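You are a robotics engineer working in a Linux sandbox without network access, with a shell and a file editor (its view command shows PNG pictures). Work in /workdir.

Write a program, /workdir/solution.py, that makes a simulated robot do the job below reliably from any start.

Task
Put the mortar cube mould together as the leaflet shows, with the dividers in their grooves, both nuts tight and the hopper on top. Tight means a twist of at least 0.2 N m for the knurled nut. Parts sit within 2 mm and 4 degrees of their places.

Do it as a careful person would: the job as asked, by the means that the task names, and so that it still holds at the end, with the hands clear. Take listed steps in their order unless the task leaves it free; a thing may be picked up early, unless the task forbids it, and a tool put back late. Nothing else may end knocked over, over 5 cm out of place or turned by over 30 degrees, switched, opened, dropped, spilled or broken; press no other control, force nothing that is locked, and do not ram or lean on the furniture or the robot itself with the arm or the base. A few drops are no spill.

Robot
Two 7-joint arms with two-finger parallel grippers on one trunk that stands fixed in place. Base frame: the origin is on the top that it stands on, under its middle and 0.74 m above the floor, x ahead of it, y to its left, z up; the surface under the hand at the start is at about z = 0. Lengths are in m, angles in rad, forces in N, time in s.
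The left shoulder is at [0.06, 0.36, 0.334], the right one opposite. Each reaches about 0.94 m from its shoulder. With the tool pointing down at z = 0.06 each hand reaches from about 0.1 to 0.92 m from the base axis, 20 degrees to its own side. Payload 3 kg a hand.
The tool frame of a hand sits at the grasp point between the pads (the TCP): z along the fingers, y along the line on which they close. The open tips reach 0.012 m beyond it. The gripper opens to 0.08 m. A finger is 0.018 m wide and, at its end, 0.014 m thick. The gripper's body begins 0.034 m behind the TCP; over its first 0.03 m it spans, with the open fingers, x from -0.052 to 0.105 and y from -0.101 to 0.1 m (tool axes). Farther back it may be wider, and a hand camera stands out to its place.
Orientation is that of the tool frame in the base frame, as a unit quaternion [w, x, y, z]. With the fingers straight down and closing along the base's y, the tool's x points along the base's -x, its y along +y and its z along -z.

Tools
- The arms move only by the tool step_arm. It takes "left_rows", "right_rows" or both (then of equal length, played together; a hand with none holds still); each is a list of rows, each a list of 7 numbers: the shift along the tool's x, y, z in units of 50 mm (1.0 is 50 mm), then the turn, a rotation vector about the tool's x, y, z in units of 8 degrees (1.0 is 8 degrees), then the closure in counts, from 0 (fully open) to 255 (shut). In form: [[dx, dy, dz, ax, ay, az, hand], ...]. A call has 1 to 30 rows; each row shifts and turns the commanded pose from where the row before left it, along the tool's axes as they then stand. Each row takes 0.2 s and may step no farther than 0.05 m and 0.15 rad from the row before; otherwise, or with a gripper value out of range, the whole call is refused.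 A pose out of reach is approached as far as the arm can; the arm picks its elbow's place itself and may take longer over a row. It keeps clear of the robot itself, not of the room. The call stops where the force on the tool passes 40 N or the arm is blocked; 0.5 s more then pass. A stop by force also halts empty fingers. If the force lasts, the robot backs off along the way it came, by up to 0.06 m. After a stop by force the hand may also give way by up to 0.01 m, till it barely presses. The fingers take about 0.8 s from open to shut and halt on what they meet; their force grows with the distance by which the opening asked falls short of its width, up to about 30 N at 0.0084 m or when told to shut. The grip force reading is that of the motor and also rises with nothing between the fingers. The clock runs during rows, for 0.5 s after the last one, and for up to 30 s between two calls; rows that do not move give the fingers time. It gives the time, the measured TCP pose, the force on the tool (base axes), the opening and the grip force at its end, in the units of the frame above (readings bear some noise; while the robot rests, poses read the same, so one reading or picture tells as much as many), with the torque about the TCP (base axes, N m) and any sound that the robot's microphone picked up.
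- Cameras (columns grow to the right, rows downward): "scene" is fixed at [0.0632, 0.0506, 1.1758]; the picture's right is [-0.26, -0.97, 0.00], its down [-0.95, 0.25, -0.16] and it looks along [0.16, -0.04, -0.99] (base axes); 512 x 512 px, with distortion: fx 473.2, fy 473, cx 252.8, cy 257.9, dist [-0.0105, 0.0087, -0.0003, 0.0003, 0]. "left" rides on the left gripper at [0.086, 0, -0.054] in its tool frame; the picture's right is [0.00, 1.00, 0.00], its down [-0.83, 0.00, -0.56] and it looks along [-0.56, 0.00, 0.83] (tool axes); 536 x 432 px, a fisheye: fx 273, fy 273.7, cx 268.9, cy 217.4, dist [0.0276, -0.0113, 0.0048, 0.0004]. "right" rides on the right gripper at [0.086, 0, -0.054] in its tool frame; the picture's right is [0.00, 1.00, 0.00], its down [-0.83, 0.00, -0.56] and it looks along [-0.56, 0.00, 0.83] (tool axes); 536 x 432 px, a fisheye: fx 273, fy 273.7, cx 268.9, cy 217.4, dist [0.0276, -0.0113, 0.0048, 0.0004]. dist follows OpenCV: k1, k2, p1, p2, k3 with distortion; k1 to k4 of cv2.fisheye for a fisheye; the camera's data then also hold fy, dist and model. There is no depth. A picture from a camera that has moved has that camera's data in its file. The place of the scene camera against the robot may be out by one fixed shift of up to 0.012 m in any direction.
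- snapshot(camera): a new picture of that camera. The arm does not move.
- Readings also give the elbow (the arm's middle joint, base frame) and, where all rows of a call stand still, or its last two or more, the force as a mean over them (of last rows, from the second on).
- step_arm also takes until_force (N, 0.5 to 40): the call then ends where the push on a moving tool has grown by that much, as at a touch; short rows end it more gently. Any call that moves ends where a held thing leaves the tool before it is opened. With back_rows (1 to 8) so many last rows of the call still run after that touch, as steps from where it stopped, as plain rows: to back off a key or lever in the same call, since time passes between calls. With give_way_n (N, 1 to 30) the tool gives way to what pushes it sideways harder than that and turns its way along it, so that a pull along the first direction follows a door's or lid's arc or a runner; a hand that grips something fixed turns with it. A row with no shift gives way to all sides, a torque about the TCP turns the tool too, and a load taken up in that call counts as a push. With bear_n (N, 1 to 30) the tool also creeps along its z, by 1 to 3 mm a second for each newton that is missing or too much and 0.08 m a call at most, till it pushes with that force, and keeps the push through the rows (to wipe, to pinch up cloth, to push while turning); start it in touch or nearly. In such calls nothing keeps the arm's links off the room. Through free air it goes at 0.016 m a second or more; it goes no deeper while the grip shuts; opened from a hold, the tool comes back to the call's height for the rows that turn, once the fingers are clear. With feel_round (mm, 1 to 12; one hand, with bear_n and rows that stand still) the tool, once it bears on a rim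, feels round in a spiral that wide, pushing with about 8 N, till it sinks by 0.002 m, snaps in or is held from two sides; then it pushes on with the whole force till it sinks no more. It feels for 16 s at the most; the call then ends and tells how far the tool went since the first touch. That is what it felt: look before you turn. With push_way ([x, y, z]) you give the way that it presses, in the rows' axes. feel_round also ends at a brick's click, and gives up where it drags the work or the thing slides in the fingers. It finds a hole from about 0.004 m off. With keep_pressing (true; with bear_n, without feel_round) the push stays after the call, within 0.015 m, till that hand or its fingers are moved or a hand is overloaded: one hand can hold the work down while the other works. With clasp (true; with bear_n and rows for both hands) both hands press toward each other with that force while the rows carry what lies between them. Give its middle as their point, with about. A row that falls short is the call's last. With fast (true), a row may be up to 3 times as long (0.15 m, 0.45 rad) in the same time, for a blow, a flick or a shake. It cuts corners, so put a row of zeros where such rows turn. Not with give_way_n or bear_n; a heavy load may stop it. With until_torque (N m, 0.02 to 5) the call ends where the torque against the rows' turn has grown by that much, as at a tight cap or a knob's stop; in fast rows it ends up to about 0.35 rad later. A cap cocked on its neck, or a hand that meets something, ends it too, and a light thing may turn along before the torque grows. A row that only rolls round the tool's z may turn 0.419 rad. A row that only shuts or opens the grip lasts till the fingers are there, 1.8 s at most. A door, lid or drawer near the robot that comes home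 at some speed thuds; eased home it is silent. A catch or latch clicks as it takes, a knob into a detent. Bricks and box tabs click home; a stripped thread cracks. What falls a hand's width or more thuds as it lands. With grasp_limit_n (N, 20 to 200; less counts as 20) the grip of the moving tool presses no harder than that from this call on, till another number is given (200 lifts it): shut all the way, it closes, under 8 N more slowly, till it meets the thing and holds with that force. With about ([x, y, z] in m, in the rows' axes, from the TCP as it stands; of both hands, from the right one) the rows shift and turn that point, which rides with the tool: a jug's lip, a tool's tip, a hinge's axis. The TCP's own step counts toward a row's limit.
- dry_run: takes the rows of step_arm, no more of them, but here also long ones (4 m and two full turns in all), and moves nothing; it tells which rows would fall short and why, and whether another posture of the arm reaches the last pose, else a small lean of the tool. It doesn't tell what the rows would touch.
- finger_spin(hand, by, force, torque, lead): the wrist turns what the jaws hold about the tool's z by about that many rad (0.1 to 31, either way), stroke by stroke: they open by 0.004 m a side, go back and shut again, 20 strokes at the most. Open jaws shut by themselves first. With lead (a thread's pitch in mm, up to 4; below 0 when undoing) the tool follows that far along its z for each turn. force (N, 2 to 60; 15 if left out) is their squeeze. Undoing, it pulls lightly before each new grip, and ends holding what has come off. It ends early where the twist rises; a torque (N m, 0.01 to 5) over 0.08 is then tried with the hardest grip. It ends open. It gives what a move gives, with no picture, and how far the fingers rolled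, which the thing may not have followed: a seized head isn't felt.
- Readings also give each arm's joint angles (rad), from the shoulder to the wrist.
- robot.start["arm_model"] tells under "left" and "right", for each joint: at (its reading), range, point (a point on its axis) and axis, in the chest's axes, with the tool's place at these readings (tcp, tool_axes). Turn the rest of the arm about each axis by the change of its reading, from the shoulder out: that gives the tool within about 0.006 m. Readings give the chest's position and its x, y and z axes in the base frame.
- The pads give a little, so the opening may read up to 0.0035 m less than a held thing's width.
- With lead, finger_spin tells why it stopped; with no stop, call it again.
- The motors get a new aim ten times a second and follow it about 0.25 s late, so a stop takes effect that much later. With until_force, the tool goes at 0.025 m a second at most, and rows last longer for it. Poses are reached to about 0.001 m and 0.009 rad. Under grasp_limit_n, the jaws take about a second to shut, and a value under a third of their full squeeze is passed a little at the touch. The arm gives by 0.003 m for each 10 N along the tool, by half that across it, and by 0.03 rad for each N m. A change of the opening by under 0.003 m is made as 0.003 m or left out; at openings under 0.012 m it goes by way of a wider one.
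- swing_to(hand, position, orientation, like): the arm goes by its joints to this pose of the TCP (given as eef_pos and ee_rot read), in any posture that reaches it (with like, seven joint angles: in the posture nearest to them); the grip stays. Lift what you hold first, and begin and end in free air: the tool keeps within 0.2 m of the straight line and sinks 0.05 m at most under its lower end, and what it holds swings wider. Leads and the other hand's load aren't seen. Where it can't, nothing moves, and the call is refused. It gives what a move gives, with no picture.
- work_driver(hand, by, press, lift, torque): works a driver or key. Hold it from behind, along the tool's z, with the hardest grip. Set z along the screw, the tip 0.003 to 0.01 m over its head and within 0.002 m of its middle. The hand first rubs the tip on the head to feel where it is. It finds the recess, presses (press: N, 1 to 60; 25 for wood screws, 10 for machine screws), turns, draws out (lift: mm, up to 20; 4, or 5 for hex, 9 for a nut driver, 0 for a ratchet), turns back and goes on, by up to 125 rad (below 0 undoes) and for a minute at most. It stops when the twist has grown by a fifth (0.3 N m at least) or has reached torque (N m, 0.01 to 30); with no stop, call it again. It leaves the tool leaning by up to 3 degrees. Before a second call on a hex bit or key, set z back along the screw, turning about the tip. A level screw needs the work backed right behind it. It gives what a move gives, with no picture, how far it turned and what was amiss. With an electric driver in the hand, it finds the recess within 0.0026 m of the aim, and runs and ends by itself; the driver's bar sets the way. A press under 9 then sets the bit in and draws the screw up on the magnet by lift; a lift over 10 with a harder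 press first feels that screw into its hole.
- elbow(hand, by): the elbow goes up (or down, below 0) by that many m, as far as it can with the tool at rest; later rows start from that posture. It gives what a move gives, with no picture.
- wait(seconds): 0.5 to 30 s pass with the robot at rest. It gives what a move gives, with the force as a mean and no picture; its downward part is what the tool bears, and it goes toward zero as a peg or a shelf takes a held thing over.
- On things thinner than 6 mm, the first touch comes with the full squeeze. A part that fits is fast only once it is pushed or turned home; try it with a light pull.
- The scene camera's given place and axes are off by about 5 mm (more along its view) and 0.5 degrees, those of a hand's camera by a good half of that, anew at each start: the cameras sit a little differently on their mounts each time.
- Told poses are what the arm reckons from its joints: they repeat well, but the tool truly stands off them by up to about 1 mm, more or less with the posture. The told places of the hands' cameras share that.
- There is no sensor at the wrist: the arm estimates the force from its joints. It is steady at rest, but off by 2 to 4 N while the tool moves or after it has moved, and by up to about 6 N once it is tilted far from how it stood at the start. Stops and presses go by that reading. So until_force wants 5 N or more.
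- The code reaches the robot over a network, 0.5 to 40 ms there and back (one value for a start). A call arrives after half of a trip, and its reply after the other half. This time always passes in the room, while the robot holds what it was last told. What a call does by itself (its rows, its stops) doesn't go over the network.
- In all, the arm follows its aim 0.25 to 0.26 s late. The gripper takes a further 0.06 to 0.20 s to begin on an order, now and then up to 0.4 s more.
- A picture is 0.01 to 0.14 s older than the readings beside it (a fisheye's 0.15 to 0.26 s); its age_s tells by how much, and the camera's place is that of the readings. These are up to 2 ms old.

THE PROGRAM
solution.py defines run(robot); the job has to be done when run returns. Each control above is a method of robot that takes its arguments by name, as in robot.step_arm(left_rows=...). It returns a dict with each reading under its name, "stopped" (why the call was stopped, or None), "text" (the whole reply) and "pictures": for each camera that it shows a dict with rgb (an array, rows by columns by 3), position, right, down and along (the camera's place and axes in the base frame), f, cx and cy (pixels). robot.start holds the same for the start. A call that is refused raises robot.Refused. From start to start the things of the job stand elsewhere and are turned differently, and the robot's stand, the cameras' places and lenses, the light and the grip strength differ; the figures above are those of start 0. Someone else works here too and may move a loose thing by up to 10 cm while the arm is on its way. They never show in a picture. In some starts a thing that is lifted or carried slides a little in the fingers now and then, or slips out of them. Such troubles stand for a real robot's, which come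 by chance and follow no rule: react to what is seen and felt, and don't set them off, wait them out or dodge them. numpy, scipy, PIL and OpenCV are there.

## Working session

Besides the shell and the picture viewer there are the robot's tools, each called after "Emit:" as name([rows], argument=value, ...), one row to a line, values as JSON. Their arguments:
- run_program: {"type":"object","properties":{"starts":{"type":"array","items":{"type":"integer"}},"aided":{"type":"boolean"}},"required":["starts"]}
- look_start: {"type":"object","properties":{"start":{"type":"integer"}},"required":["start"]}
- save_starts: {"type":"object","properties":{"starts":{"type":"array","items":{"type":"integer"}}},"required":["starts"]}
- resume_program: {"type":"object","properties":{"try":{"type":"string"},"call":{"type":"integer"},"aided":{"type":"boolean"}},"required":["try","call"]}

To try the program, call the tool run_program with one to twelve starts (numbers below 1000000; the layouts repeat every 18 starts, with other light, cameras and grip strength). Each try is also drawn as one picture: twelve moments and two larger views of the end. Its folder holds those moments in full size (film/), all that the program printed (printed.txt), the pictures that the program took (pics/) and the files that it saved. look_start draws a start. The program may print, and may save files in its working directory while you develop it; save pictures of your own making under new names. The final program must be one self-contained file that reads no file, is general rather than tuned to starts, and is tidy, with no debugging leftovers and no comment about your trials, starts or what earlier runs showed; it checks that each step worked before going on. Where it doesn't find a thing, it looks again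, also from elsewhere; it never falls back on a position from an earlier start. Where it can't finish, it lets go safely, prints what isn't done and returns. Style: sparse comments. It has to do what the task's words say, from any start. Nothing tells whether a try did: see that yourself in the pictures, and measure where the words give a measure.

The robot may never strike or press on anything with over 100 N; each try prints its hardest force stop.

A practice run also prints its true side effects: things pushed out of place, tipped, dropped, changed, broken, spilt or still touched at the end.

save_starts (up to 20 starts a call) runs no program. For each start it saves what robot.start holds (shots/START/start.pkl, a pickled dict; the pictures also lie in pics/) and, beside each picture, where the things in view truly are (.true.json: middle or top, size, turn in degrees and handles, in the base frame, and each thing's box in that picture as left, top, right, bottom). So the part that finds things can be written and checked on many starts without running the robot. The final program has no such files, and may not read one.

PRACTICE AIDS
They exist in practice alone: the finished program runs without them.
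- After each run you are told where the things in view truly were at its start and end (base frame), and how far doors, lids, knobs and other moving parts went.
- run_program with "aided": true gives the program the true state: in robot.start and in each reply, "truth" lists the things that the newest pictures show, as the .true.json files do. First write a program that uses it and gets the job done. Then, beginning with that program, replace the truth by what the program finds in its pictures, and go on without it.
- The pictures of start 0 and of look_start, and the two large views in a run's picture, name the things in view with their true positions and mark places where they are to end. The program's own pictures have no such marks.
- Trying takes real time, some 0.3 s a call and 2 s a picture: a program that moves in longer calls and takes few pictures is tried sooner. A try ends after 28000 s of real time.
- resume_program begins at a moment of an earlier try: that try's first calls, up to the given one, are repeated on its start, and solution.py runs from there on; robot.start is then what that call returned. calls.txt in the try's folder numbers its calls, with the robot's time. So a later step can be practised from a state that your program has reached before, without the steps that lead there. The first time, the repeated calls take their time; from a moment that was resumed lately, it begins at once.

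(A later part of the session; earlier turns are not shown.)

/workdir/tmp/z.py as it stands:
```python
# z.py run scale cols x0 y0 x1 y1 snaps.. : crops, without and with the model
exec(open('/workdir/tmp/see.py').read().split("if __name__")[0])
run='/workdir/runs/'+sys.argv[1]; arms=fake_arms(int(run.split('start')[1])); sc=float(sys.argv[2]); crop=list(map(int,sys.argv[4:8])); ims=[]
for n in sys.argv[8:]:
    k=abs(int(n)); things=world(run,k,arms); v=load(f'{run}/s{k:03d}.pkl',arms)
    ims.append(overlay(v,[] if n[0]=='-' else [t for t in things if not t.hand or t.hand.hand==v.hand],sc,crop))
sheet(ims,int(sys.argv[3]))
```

View /workdir/runs/037_start112/film.png

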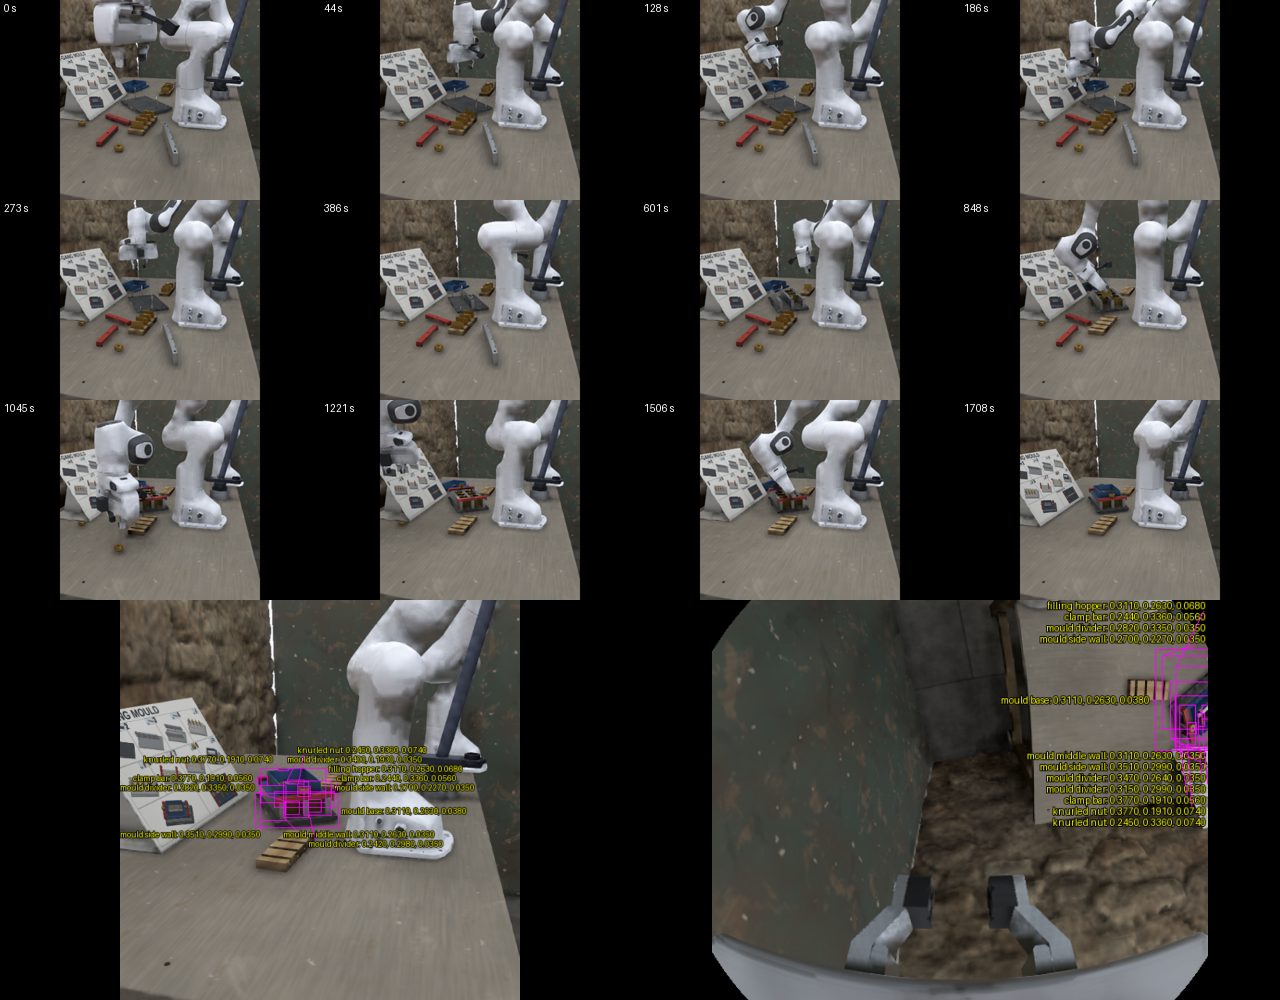

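```bash
cd /workdir && export OMP_NUM_THREADS=1 && sed -n 660,815p runs/037_start112/log.txt | grep "snap\|##\|touch" | cut -c1-110 | tr '\n' ';' ; cat tmp/see.py | tail -25
```

```text
snap s116 left;## seated divider  [-0.3 -0.2 0.1][0.1 -0.1 0.4] [0.71 168.68];## c482 plan divider left 4.8 from [204 452] grasp [0 0] pitch 42 skew 0 seat [72 -27] cpu 3;snap s117 left;snap s118 left;snap s119 left;snap s120 left;snap s121 left;snap s122 left;snap s123 left;c506 813s step_arm l n=11 until_force=12 p=[283.2 335.4 92.7] F=[1.0 0.6 -2.8] Tz=0.13 w=0.0079 | stopped in r;snap s124 left;## c509 TROUBLE Slid('the divider has slid in the fingers');## c510 plan divider left 0.7 from [-31 0] grasp [-1 -0] pitch 43 skew 0 seat [72 -27] cpu 0;snap s125 left;snap s126 left;snap s127 left;c521 824s step_arm l n=11 until_force=12 p=[281.9 333.8 90.2] F=[1.1 -0.1 -1.3] Tz=0.0 w=0.0077 | stopped in r;snap s128 left;c526 829s step_arm l n=11 until_force=12 p=[282.0 334.9 90.0] F=[-0.4 0.2 -1.9] Tz=-0.08 w=0.0077 | stopped in;snap s129 left;c531 833s step_arm l n=11 until_force=12 p=[280.0 334.6 88.5] F=[0.1 0.4 -1.3] Tz=0.01 w=0.0077 | stopped in r;snap s130 left;c536 838s step_arm l n=11 until_force=12 p=[282.2 334.4 87.7] F=[0.4 -0.3 -2.4] Tz=-0.15 w=0.0077 | stopped in;snap s131 left;c541 843s step_arm l n=11 until_force=12 p=[282.5 334.8 86.6] F=[0.2 1.5 -1.9] Tz=-0.06 w=0.0077 | stopped in ;snap s132 left;c546 847s step_arm l n=11 until_force=12 p=[281.9 336.2 85.7] F=[0.8 0.2 -3.0] Tz=-0.15 w=0.0077 | stopped in ;snap s133 left;c551 852s step_arm l n=11 until_force=12 p=[280.6 334.2 85.8] F=[0.6 -0.1 -0.6] Tz=-0.19 w=0.0077 | stopped in;snap s134 left;c556 856s step_arm l n=11 until_force=12 p=[285.4 337.4 82.9] F=[0.7 0.0 -0.7] Tz=-0.13 w=0.0077 | stopped in ;## c557 TROUBLE Trouble('the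 divider does not go in');## c558 plan divider left 0.0 from [-30 -0] grasp [1 0] pitch 43 skew 0 to [360.0 400.0 0.0][0.0 0.0 45.0] cpu;snap s135 left;snap s136 left;c565 867s step_arm l n=13 until_force=9 p=[361.0 400.8 42.4] F=[-0.8 0.0 -0.4] Tz=0.14 w=0.0077 | stopped in r;snap s137 left;## c569 plan divider right 1.0 from [360 400] grasp [0 0] pitch -10 skew 0 seat [72 -27] cpu 1;snap s138 right;## c574 TROUBLE Missing('the divider is not where it was');# see.py run scale cols n n n ... : snapshots with the world model laid over
exec(open('/workdir/exp/dev.py').read())
def world(run,n,arms):
    tr,ts=pickle.load(open(f'{run}/w{n:03d}.pkl','rb')); out=[]
    for h in arms: arms[h].trim[:],arms[h].bench[:]=tr[h]
    for k,p,h,s,*_ in ts:
        t=Thing(k,p); t.seat=s; t.hand=h and arms[h]; out.append(t)
    return out
if __name__=='__main__':
    run=glob.glob('/workdir/runs/'+sys.argv[1])[0]; arms=fake_arms(int(run.split('start')[1])); ims=[]
    for n in map(int,sys.argv[4:]):
        things=world(run,n,arms); v=load(f'{run}/s{n:03d}.pkl',arms)
        ims.append(overlay(v,[t for t in things if not t.hand or t.hand.hand==v.hand],float(sys.argv[2])))
    sheet(ims,int(sys.argv[3]))
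```

```bash
cd /workdir && export OMP_NUM_THREADS=1 && python tmp/z.py 037_start112 2 6 210 240 330 432 120 122 123 124 125 127 128 129 130 131 132 133 134 135 136 137 -120 -136
```

```text
(no output)
```

View /workdir/tmp/m.png

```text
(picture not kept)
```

```bash
cd /workdir && cat src/c_view.py src/c_viewfind.py
```

```text
# ---------------------------------------------------------------- pictures and edge fitting

class Thing:
    """A shape at a pose: in the base frame, or in the tool frame of the hand that holds it."""

    def __init__(self, kind, pose, shape=None):
        self.kind, self.pose = kind, pose
        self.shape = shape or SHAPES[kind]
        self.hand = None
        self.seat = None
        self.astray = self.lost = self.tight = False
        self.need = 0.42

    @property
    def xy(self):
        return self.pose[:2, 3]

    def step(self, v):
        """Shifts it and turns it about its own origin, along the axes in which its pose is given."""
        self.pose = frame(self.pose[:3, 3] + v[:3], rot(v[3:]) @ self.pose[:3, :3])


def finger_boxes(opening, margin=0.0):
    fingers = Shape()
    for s in (1, -1):
        for x, y0, y1, z0, z1 in FINGER:
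            inner = opening / MM / 2 + y0 - (margin if y0 else 0)
            fingers.box((-x - margin, x + margin), (s * inner, s * (opening / MM / 2 + y1 + margin)),
                        (z0, z1 + margin))
    return fingers.boxes


def hand_boxes(opening):
    return np.concatenate([finger_boxes(opening), HAND])


class View:
    """A hand camera's picture, its fisheye lens and what of the robot is in the way."""

    def __init__(self, picture, arm, balls):
        self.rgb = np.asarray(picture["rgb"]).astype(np.float32)
        self.smooth = cv2.GaussianBlur(np.sqrt(self.rgb + 8) * 20, (0, 0), 0.6)
        self.focal = np.array([picture["f"], picture.get("fy", picture["f"])])
        self.centre = np.array([picture["cx"], picture["cy"]])
        self.dist = np.array(picture.get("dist", np.zeros(4)), float)
        u, _, vt = np.linalg.svd(np.array([picture["right"], picture["down"], picture["along"]]).T)
        self.told = frame(picture["position"], u @ vt)
        self.trim, self.bench, self.tool, self.opening = arm.trim, arm.bench, arm.pose, arm.opening
        self.tools = {arm: arm.pose, arm.other: arm.other.pose}
        self.free = self._free_pixels(balls)

    @property
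    def pose(self):
        return self.told @ self.trim

    @property
    def eye(self):
        return self.pose[:3, 3]

    def _free_pixels(self, balls):
        h, w = self.rgb.shape[:2]
        free = np.zeros((h, w), np.uint8)
        free[3:-3, 3:-3] = 1
        v, u = np.mgrid[:h, :w]
        free[np.hypot(u - w / 2, v - h / 2) > 0.535 * w] = 0
        sight = apply(inv(self.pose), balls[:, :3])
        for uv, z, d, r in zip(self.project(balls[:, :3]), sight[:, 2], np.linalg.norm(sight, axis=1), balls[:, 3]):
            if z > 0.15 * d and d > r:
                cv2.circle(free, (int(uv[0]), int(uv[1])), int(1.12 * self.focal[0] * np.arcsin(r / d)), 0, -1)
        return free

    def project(self, P):
        C, k = apply(inv(self.pose), P), self.dist
        r = np.hypot(C[..., 0], C[..., 1]) + 1e-12
        a = np.minimum(np.arctan2(r, C[..., 2]), 1.6)
        b = a * a
        xy = C[..., :2] * (a * (1 + b * (k[0] + b * (k[1] + b * (k[2] + b * k[3])))) / r)[..., None]
        return xy * self.focal + self.centre

    def shows(self, P, uv=None):
        """Which points fall on the picture with no part of the robot before them."""
        uv = self.project(P) if uv is None else uv
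        h, w = self.free.shape
        u, v = np.clip(uv[:, 0], 0, w - 1).astype(int), np.clip(uv[:, 1], 0, h - 1).astype(int)
        ok = self.free[v, u] > 0
        if ok.any():
            boxes = np.concatenate([finger_boxes(self.opening, 1.5), PALM])
            ok[ok] = ~hidden_by(boxes, self.tool, self.eye, P[ok], 0)
        return ok

    def sample(self, uv, image=None):
        image = self.smooth if image is None else image
        return cv2.remap(image, uv.astype(np.float32), None, cv2.INTER_CUBIC, borderMode=cv2.BORDER_REPLICATE)

    def place(self, thing):
        return self.tools[thing.hand] @ thing.pose if thing.hand else thing.pose


EDGE_FLOOR = 2.0


class Edges:
    """The edges of a thing that a view should show, and the picture's steps across them."""

    STEP = 0.5

    def __init__(self, view, thing, others=(), reach=4.0, crowd=2.5):
        self.view, self.thing = view, thing
        T, shape = view.place(thing), thing.shape
        local = shape.outline_from(apply(inv(T), view.eye))
        P = apply(T, local)
        uv = view.project(P)
        keep = np.flatnonzero(view.shows(P, uv))
        for other in [thing] + [o for o in others if o is not thing]:
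            if len(keep):
                shrink = 0.25 * MM if other is thing else 0.1 * MM
                keep = keep[~hidden_by(other.shape.boxes, view.place(other), view.eye, P[keep], shrink)]
        along = (view.project(P[keep] + shape.tangents[keep] @ T[:3, :3].T * 1e-4) - uv[keep]) * 1e4
        length = np.linalg.norm(along, axis=1) * shape.spacing * MM
        along = unit(along)
        normal = along[:, ::-1] * (1, -1)
        good = length > 0.25
        if len(keep) > 1 and crowd:
            i, j = cKDTree(uv[keep]).query_pairs(crowd + min(np.median(length), 6) / 2, output_type="ndarray").T
            gap = uv[keep][j] - uv[keep][i]
            ids = shape.edge_ids[keep]
            across = np.abs((gap * normal[i]).sum(1))
            close = (ids[i] != ids[j]) & (np.abs((along[i] * along[j]).sum(1)) > 0.9) & (across < crowd) & (across > 0.7)
            good[i[close]] = good[j[close]] = False
        self.index = keep[good]
        self.local, self.uv, self.normal = local[self.index], uv[self.index], normal[good]
        self.length = np.minimum(length[good], 4.0)
        self.leeway = np.clip(0.5 * MM * view.focal[0] / np.linalg.norm(P[self.index] - view.eye, axis=1), 1, 2)
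        self.offsets = np.arange(-reach - 1, reach + 1.01, self.STEP)
        self.strength = np.zeros((len(self.index), len(self.offsets)))
        if len(self.index):
            across = self.uv[:, None] + self.offsets[None, :, None] * self.normal[:, None]
            colour = sum(view.sample(across + s * along[good][:, None]) for s in (-1.2, 0, 1.2)) / 3
            slope = np.gradient(colour, self.STEP, axis=1)
            grey = slope.mean(2, keepdims=True)
            self.strength = np.sqrt(grey[..., 0] ** 2 + 3 * ((slope - grey) ** 2).mean(2))

    def __len__(self):
        return len(self.index)

    def jacobian(self):
        """Shift of each point across its edge, per step of the thing and of the camera."""
        view, T = self.view, self.view.place(self.thing)
        P = apply(T, self.local)
        grad = np.stack([((view.project(P + e * 1e-5) - self.uv) * self.normal).sum(1) for e in np.eye(3)], 1) * 1e5
        R = self.thing.pose[:3, :3]
        own, cam = grad @ T[:3, :3] @ R.T, grad @ view.pose[:3, :3]
        return (np.c_[own, np.cross(self.local @ R.T, own)],
                -np.c_[cam, np.cross(apply(inv(view.pose), P), cam)])

    def peaks(self, count=3):
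        s = self.strength
        a, b, c = s[:, :-2], s[:, 1:-1], s[:, 2:]
        height = np.where((b > a) & (b >= c) & (b > EDGE_FLOOR), b, 0)
        best = np.argsort(-height, axis=1)[:, :count]
        at = self.offsets[1:-1] + self.STEP * 0.5 * (a - c) / np.minimum(a - 2 * b + c, -1e-6)
        return np.take_along_axis(at, best, 1), np.take_along_axis(height, best, 1)

    def found(self):
        at, height = self.peaks()
        return ((np.abs(at) < self.leeway[:, None]) & (height > 1.3 * EDGE_FLOOR)).any(1)


def support(views, thing, others=()):
    """The share of a thing's edges that the views show in place, and their length in pixels.

    The edges that fix it along each axis on which it may have moved count apart, and the worst share is given."""
    edges = [e for e in (Edges(view, thing, others, 2.5) for view in views) if len(e)]
    if not edges:
        return 0.0, 0.0
    length, found = np.concatenate([e.length for e in edges]), np.concatenate([e.found() for e in edges])
    pull = unit(np.concatenate([e.jacobian()[0][:, :3] for e in edges]))
    weight = length[:, None] * (pull[:, ::2] if thing.hand else pull @ thing.pose[:3, :3]) ** 2
    return ((found @ weight + 8 * np.average(found, weights=length)) / (weight.sum(0) + 8)).min(), length.sum()


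def search(views, thing, others, steps, reach):
    """Moves a thing by the one of the steps (six numbers each) that lays it on most edges."""
    score = np.zeros(len(steps))
    for view in views:
        e = Edges(view, thing, others, reach)
        if not len(e):
            continue
        rows = np.arange(len(e))[::max(1, len(e) // 250)]
        s = e.strength[rows]
        s = s / (s + 6)
        s = s - cv2.blur(s, (13, 1))
        s = cv2.blur(s, (3, 1))
        s[:, [0, -1]] = 0
        at = (steps @ e.jacobian()[0][rows].T - e.offsets[0]) / e.STEP
        at = np.clip(np.rint(at), 0, len(e.offsets) - 1).astype(int)
        score += s[np.arange(len(rows)), at] @ e.length[rows] * len(e) / len(rows)
    size = np.linalg.norm(steps / (np.abs(steps).max(0) + 1e-9), axis=1)
    thing.step(steps[np.argmax(score * (1 - 0.03 * size ** 2) - 1e-6 * size)])


def grid(*axes):
    """All steps within (range, pitch) on each of six axes; None keeps an axis still."""
    lines = [np.arange(-round(a[0] / a[1]), round(a[0] / a[1]) + 1) * a[1] if a else [0.0] for a in axes]
    return np.stack(np.meshgrid(*lines, indexing="ij"), -1).reshape(-1, 6)


def fit(views, free, others=(), trim_sigma=None, widths=(2.5, 1.5, 1.0)):
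    """Lays the edges of things on the pictures' edges; free lists (thing, six standard deviations).

    With trim_sigma, the mount of the views' camera is fitted as well. Returns the covariance."""
    sigma = np.concatenate([s for _, s in free] + [np.zeros(6) if trim_sigma is None else trim_sigma])
    prior = 1 / np.maximum(sigma, 1e-9) ** 2
    scene = list(others) + [t for t, _ in free if t not in others]
    moved = np.zeros(len(sigma))
    H = np.diag(prior)
    for width in widths:
        rows = []
        for view, (k, (thing, _)) in itertools.product(views, enumerate(free)):
            e = Edges(view, thing, scene, 1.5 * width + 1)
            if len(e):
                J = np.zeros((len(e), len(sigma)))
                J[:, 6 * k:6 * k + 6], J[:, -6:] = e.jacobian()
                rows.append((J, *e.peaks(), e.length / 6))
        if not rows:
            break
        J, at, height, length = (np.concatenate(part) for part in zip(*rows))
        step = np.zeros(len(sigma))
        for scale in width * np.array([1, 1, 0.8, 0.8, 0.6, 0.6, 0.6]):
            miss = at - (J @ step)[:, None]
            weight = height / (height + 6) / (1 + (miss / scale) ** 2) ** 2
            pick = np.arange(len(J)), np.argmax(weight, axis=1)
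            w = weight[pick] * length
            H = J.T @ (J * w[:, None]) + np.diag(prior)
            step = np.linalg.solve(H, J.T @ (w * at[pick]) - prior * moved)
        moved += step
        for k, (thing, _) in enumerate(free):
            thing.step(step[6 * k:6 * k + 6])
        if trim_sigma is not None:
            views[0].trim[:] = views[0].trim @ nudge(step[-6:])
    return np.linalg.inv(H)


# ---------------------------------------------------------------- finding things by colour and outline

def ramp(x, zero, one):
    return np.clip((x - zero) / (one - zero), 0, 1)


def shade(name, colour):
    """How well colours fit a material; they come as logarithms against the bench's colour."""
    light, red, yellow = colour.mean(-1), colour[..., 0] - colour[..., 1], colour[..., 1] - colour[..., 2]
    blue = ramp(-red - yellow, 0.3, 0.6)
    steel = ramp(-red - yellow, 0.05, 0.16) * (1 - blue) * ramp(light, -0.9, -0.5)
    white = ramp(light, 0.15, 0.5) * ramp(yellow + red, 0.15, 0.0) * (1 - blue)
    brass = ramp(yellow, 0.15, 0.35) * ramp(red - yellow, 0.1, -0.1)
    return {"red": ramp(red - 0.5 * np.maximum(yellow, 0), 0.15, 0.4), "blue": blue, "wood": ramp(yellow, 0.06, 0.18),
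            "brass": brass, "bright brass": brass * ramp(light, -0.7, 0.1),
            "steel": steel, "white": white, "bright steel": np.maximum(white, steel * ramp(light, -0.6, 0.1))}[name]


# Seen from above: material, height, half sizes of the patch and of its hole, width of the band round it (mm).
LOOKS = {"leaflet": ("white", 8, (12, 208), None, 24), "base": ("steel", 15, (119, 74), None, 12),
         "hopper": ("blue", 14, (83, 65), (64, 43), 12), "rack": ("wood", 18, (30, 78), None, 12),
         "wall": ("bright steel", 40, (109, 7), None, 10),
         "clamp bar": ("red", 18, (68, 10), None, 10), "nut": ("brass", 17, (11, 11), None, 12),
         "divider": ("bright brass", 46, (22, 4), None, 9)}
CELL = 3 * MM


def behind_sheet(leaflet, eye, P):
    back = inv(leaflet.pose @ pitched(-SHEET_LEAN))
    e, p = apply(back, eye), apply(back, P)
    hit = e + (p - e) * (e[2] / np.maximum(e[2] - p[:, 2], 1e-6))[:, None]
    return (p[:, 2] < 0) & (np.abs(hit[:, 1]) < SHEET[0] * MM / 2) & (hit[:, 0] > 0) & (hit[:, 0] < SHEET[1] * MM)


def overhead(views, xs, ys, z, leaflet=None):
    """The colours on a level grid, each from the views that look most steeply at it; and where they are known."""
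    P = np.stack(np.broadcast_arrays(xs[None], ys[:, None], z), -1).reshape(-1, 3)
    colour, weight = np.zeros((len(P), 3)), np.zeros(len(P))
    for view in views:
        steep = unit(view.eye - P)[:, 2]
        i = np.flatnonzero(steep > 0.55)
        if leaflet:
            i = i[~behind_sheet(leaflet, view.eye, P[i])]
        uv = view.project(P[i])
        ok = view.shows(P[i], uv)
        i, uv = i[ok], np.rint(uv[ok]).astype(int)
        w = steep[i] ** 16 / view.eye[2] ** 2
        colour[i] += w[:, None] * np.log((view.rgb[uv[:, 1], uv[:, 0]] + 4) / (view.bench + 4))
        weight[i] += w
    shape = len(ys), len(xs)
    return (colour / (weight[:, None] + 1e-12)).reshape(*shape, 3), (weight > 0).reshape(shape)


def summit(a, b, c):
    return 0.5 * (a - c) / np.minimum(a - 2 * b + c, -1e-6)


def square(xy, reach):
    return [(v - reach, v + reach) for v in xy]


def patches(views, look, area, leaflet=None, count=12, turns=(0, np.pi / 2)):
    """Places (score, x, y, yaw) within the area where a patch stands out from the band round it."""
    material, height, half, hole, band = look
    size = int((np.hypot(*half) + band) * MM / CELL) + 2
    (x0, x1), (y0, y1) = area
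    xs, ys = np.arange(x0 - size * CELL, x1 + size * CELL, CELL), np.arange(y0 - size * CELL, y1 + size * CELL, CELL)
    colour, known = overhead(views, xs, ys, height * MM, leaflet)
    value, known = (shade(material, colour) * known).astype(np.float32), known.astype(np.float32)
    if look is LOOKS["leaflet"]:
        value = cv2.morphologyEx(value, cv2.MORPH_CLOSE, np.ones((9, 45), np.uint8).T)
    u, v = np.meshgrid(*[np.arange(-size, size + 1) * CELL / MM] * 2)
    best, best_yaw = np.zeros(value.shape), np.zeros(value.shape)
    n = int(turns[1] * max(half) / 7)
    for yaw in turns[0] + np.arange(-n, n + 1) * turns[1] / (n + 0.5):
        a, b = u * np.cos(yaw) + v * np.sin(yaw), v * np.cos(yaw) - u * np.sin(yaw)
        out = np.maximum(np.abs(a) - half[0], np.abs(b) - half[1])
        if hole:
            out = np.maximum(out, -np.maximum(np.abs(a) - hole[0], np.abs(b) - hole[1]))
        inside, around = ramp(out, 1.5, -1.5) * (out > -20), ramp(out, 0, 3) * (out < band)
        if look is LOOKS["leaflet"]:
            around = around * (a < half[0])
        elif half[0] > 4 * half[1]:
            around = around * np.where(np.abs(b) < half[1], 3, 1)
        inside, around = inside / inside.sum(), around / around.sum()
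        score = cv2.filter2D(value, -1, (inside - around).astype(np.float32), borderType=cv2.BORDER_CONSTANT)
        best_yaw[score > best] = yaw
        best = np.maximum(best, score)
    peak = (best >= cv2.dilate(best, np.ones((9, 9)))) & (best > 0.15)
    rows, columns = np.array(np.nonzero(peak[size:-size, size:-size])) + size
    order = np.argsort(-best[rows, columns])[:count]
    return [(best[i, j], xs[j] + CELL * summit(*best[i, j - 1:j + 2]), ys[i] + CELL * summit(*best[i - 1:i + 2, j]),
             best_yaw[i, j]) for i, j in zip(rows[order], columns[order])]


def bench_colour(views):
    x, y = np.meshgrid(np.arange(0.1, 0.45, 0.01), np.arange(-0.45, 0.5, 0.01))
    P = np.c_[x.ravel(), y.ravel(), np.zeros(x.size)]
    seen = [view.project(P)[view.shows(P)].astype(int) for view in views]
    return np.median(np.concatenate([view.rgb[uv[:, 1], uv[:, 0]] for view, uv in zip(views, seen)]), 0)


KIT = {"leaflet": 1, "base": 1, "hopper": 1, "rack": 2, "wall": 3, "clamp bar": 2, "nut": 2, "divider": 8}
BENCH = ((-0.14, 0.8), (-0.8, 0.92))
ON_BENCH = np.array([6 * MM, 6 * MM, 0, 0, 0, 4 * DEG])
TRIM = np.array([3 * MM, 3 * MM, 5 * MM] + [0.3 * DEG] * 3)


def steepest(views, thing, count):
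    """The views that show a thing best."""
    def worth(view):
        sight = view.eye - thing.pose[:3, 3]
        corners = apply(thing.pose, thing.shape.points[::len(thing.shape.points) // 20 + 1])
        return view.shows(corners).mean() * unit(sight)[2] ** 3 / np.linalg.norm(sight)
    return [v for w, v in sorted(((worth(v), v) for v in views), key=lambda pair: -pair[0])[:count] if w > 0]


def lay_on(views, thing, others, span=8 * MM, turn=4 * DEG):
    """Finds the exact place of a thing that stands level and is known roughly."""
    if not views:
        return
    size = np.abs(thing.shape.bounds()).max()
    pixel = min(np.linalg.norm(v.eye - thing.pose[:3, 3]) / v.focal[0] for v in views)
    turn = 0 if thing.kind == "nut" and tilt_of(thing.pose) < 0.5 else turn
    while span > 1.5 * pixel:
        pitch = max(0.7 * pixel, span / 8)
        steps = grid((span, pitch), (span, pitch), None, None, None, (turn, max(pitch / size, turn / 8)) if turn else None)
        search(views, thing, others, steps, min(40, (span + turn * size) / pixel + 3))
        span, turn = span / 3, turn / 3
    fit(views, [(thing, ON_BENCH * (1, 1, 1, 1, 1, turn > 0))], others)


def rough_trim(views, things):
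    """Corrects a camera's mount so that its views agree on where the patches of colour are."""
    rows, leaflet = [], next(t for t in things if t.kind == "leaflet")
    plain = [t for t in things if t.kind not in ("leaflet", "rack", "hopper")]
    for (k, thing), view in itertools.product(enumerate(plain), views):
        look = LOOKS[thing.kind]
        outline = apply(thing.pose, [(x * MM, y * MM, 0.02) for x, y in rectangle(*look[2])])
        if unit(view.eye - outline)[:, 2].min() > 0.7 and view.shows(outline).all():
            for score, x, y, _ in patches([view], look, square(thing.xy, 0.015), leaflet, 1, (yaw_of(thing.pose), 0.08)):
                if score > 0.5:
                    rows.append((k, view.told, unit(apply(inv(view.pose), (x, y, look[1] * MM))), look[1] * MM))
    if len(rows) < 8:
        return
    index, told, sight, height = (np.array(column) for column in zip(*rows))

    def misses(v):
        cameras = told @ nudge(v * TRIM)
        way = np.einsum("nij,nj->ni", cameras[:, :3, :3], sight)
        xy = cameras[:, :2, 3] + way[:, :2] * ((height - cameras[:, 2, 3]) / way[:, 2])[:, None]
        same = index[:, None] == index
        return np.r_[(xy - same @ xy / same.sum(1)[:, None]).ravel() / (1.5 * MM), v]

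    views[0].trim[:] = nudge(least_squares(misses, np.zeros(6), loss="soft_l1").x * TRIM)


def fine_trim(views, things):
    """Corrects a camera's mount so that its views agree on the edges of the things, till it no longer changes."""
    copies = [Thing(t.kind, t.pose) for t in things]
    for _ in range(8):
        before = views[0].trim.copy()
        fit(views, [(t, ON_BENCH) for t in copies if t.kind != "leaflet"], copies, TRIM, (3, 2, 1.5, 1, 1))
        if apart(before, views[0].trim)[0] < 0.1 * MM:
            return


def tell_wall(views, wall):
    """How plainly the +y and the -y face of a wall show grooves."""
    depth = np.zeros(2)
    for (side, y), view in itertools.product(enumerate((5.3, -5.3)), views):
        for sign, places in ((1, GROOVES), (-1, (-86, -48, 0, 48, 86))):
            P = apply(view.place(wall), np.array([(x, v, WALL_HEIGHT) for x in places for v in (y, 0)]) * MM)
            grey = view.sample(view.project(P)[None])[0].mean(1)
            seen = view.shows(P).reshape(-1, 2).all(1)
            if seen.any():
                depth[side] += sign * np.mean((grey[1::2] - grey[::2])[seen]) / len(views)
    return depth


def label_contrast(view, base, others):
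    """How much more patterned the middle of the base's -y face is than its flanks; None if it is hidden."""
    x = np.arange(-85, 86, 1.0)
    P = apply(base, np.array([(u, -75, z) for z in (6, 8, 10) for u in x]) * MM)
    seen = view.shows(P)
    for other in others:
        seen &= ~hidden_by(other.shape.boxes, other.pose, view.eye, P)
    grey = view.sample(view.project(P).reshape(3, -1, 2)).mean(2)
    pattern = np.abs(cv2.blur(grey, (2, 1)) - cv2.blur(grey, (9, 1))).ravel()
    middle, flanks = np.tile(np.abs(x) < 33, 3) & seen, np.tile(np.abs(x) > 43, 3) & seen
    return np.median(pattern[middle]) / np.median(pattern[flanks]) if min(middle.sum(), flanks.sum()) > 100 else None


def overlap(a, b):
    if {a.kind, b.kind} == {"divider", "rack"} or b.kind == "leaflet" != a.kind:
        return False
    other = Obstacles()
    other.add(b.shape.extent() * (1, 1, 10), levelled(b.pose, 0), 0)
    return other.to_boxes(a.shape.extent() * (1, 1, 10), levelled(a.pose, 0)[None])[0] < -3 * MM


def spot(kind, views, area, things, count):
    """Up to count things of a kind that stand in the area, apart from the things known."""
    leaflet = next((t for t in things if t.kind == "leaflet"), None)
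    slots = [t.pose @ frame((0, y * MM, RACK_FLOOR * MM)) for t in things if t.kind == "rack" for y in RACK_SLOTS]
    found, robot = [], Obstacles()
    for boxes, y in ((MAST[:2], 0), (PEDESTAL, 0.36), (PEDESTAL, -0.36)):
        robot.add(boxes, flat(0.06 * (y != 0), y), 0)
    for score, x, y, yaw in patches(views, LOOKS[kind], area, leaflet, 3 * count + 6,
                                    (0, 0.7 if kind == "leaflet" else np.pi / 2)):
        thing = Thing(kind, flat(x, y, 0, yaw))
        if kind == "leaflet":
            thing.pose = thing.pose @ frame((-0.012, 0, 0))
        if kind == "divider":
            thing.pose = next((T for T in slots if np.linalg.norm(T[:2, 3] - (x, y)) < 0.014), thing.pose)
        known = things + [t for _, t in found if count > 1]
        if robot.to_boxes(thing.shape.extent(), thing.pose[None])[0] < -0.012 or any(overlap(thing, t) for t in known):
            continue
        best = steepest(views, thing, 3)
        lay_on(best, thing, known, 0.02 if kind == "leaflet" else 4 * MM, 3 * DEG)
        share, length = support(best, thing, known)
        if kind == "leaflet":
            share *= min(1, length / 1100)
        if score + share > 0.85:
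            found.append((score + share, thing))
        if sum(worth > 1.2 for worth, _ in found) == count:
            break
    return [thing for _, thing in sorted(found, key=lambda pair: -pair[0])[:count]]


IN_HAND = np.array([1 * MM, 0.6 * MM, 0.6 * MM, 0.3 * DEG, 0.5 * DEG, 0.3 * DEG])


def feel(view, thing, others):
    """Finds how a held thing lies in the fingers, where it may have slid down or swung; returns the support."""
    sigma = IN_HAND * (1, 1, 1, 6 if thing.kind == "hopper" else 1, 1, 1)
    size = np.abs(thing.shape.bounds()).max()
    slides = np.concatenate([np.outer(np.arange(1.5, 16, 0.3) * MM, np.r_[way, 0, 0, 0])
                             for way in (unit(-view.tool[2, :3] * (1, 0, 1)), (0, 0, 1))])
    wide = grid((4 * MM, 0.3 * MM), None, (4.5 * MM, 0.3 * MM), None, (3 * DEG, max(0.4 * DEG, 0.3 * MM / size)), None)
    trials = [(thing.pose, None, 0), (thing.pose, wide * (0.8, 1, 0.5, 1, 0.4, 1), 0.1), (thing.pose, slides, 0.12)]
    trials += [(frame((0, 0, slide * MM)) @ pitched(swing * DEG) @ thing.pose, wide, 0.32)
               for swing in (2, -2, 6, -6, 11, -11, 17, -17, 24, -24) for slide in (2, 9)]
    best = (-1, None, 0)
    for thing.pose, steps, doubt in trials:
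        if best[0] > 0.82 - doubt:
            break
        if steps is not None:
            search([view], thing, others, steps, 50 if steps is slides else 26)
        fit([view], [(thing, sigma)], others)
        share = support([view], thing, others)[0]
        best = max(best, (share - doubt, thing.pose, share), key=lambda trial: trial[0])
    thing.pose = best[1]
    return best[2]
```

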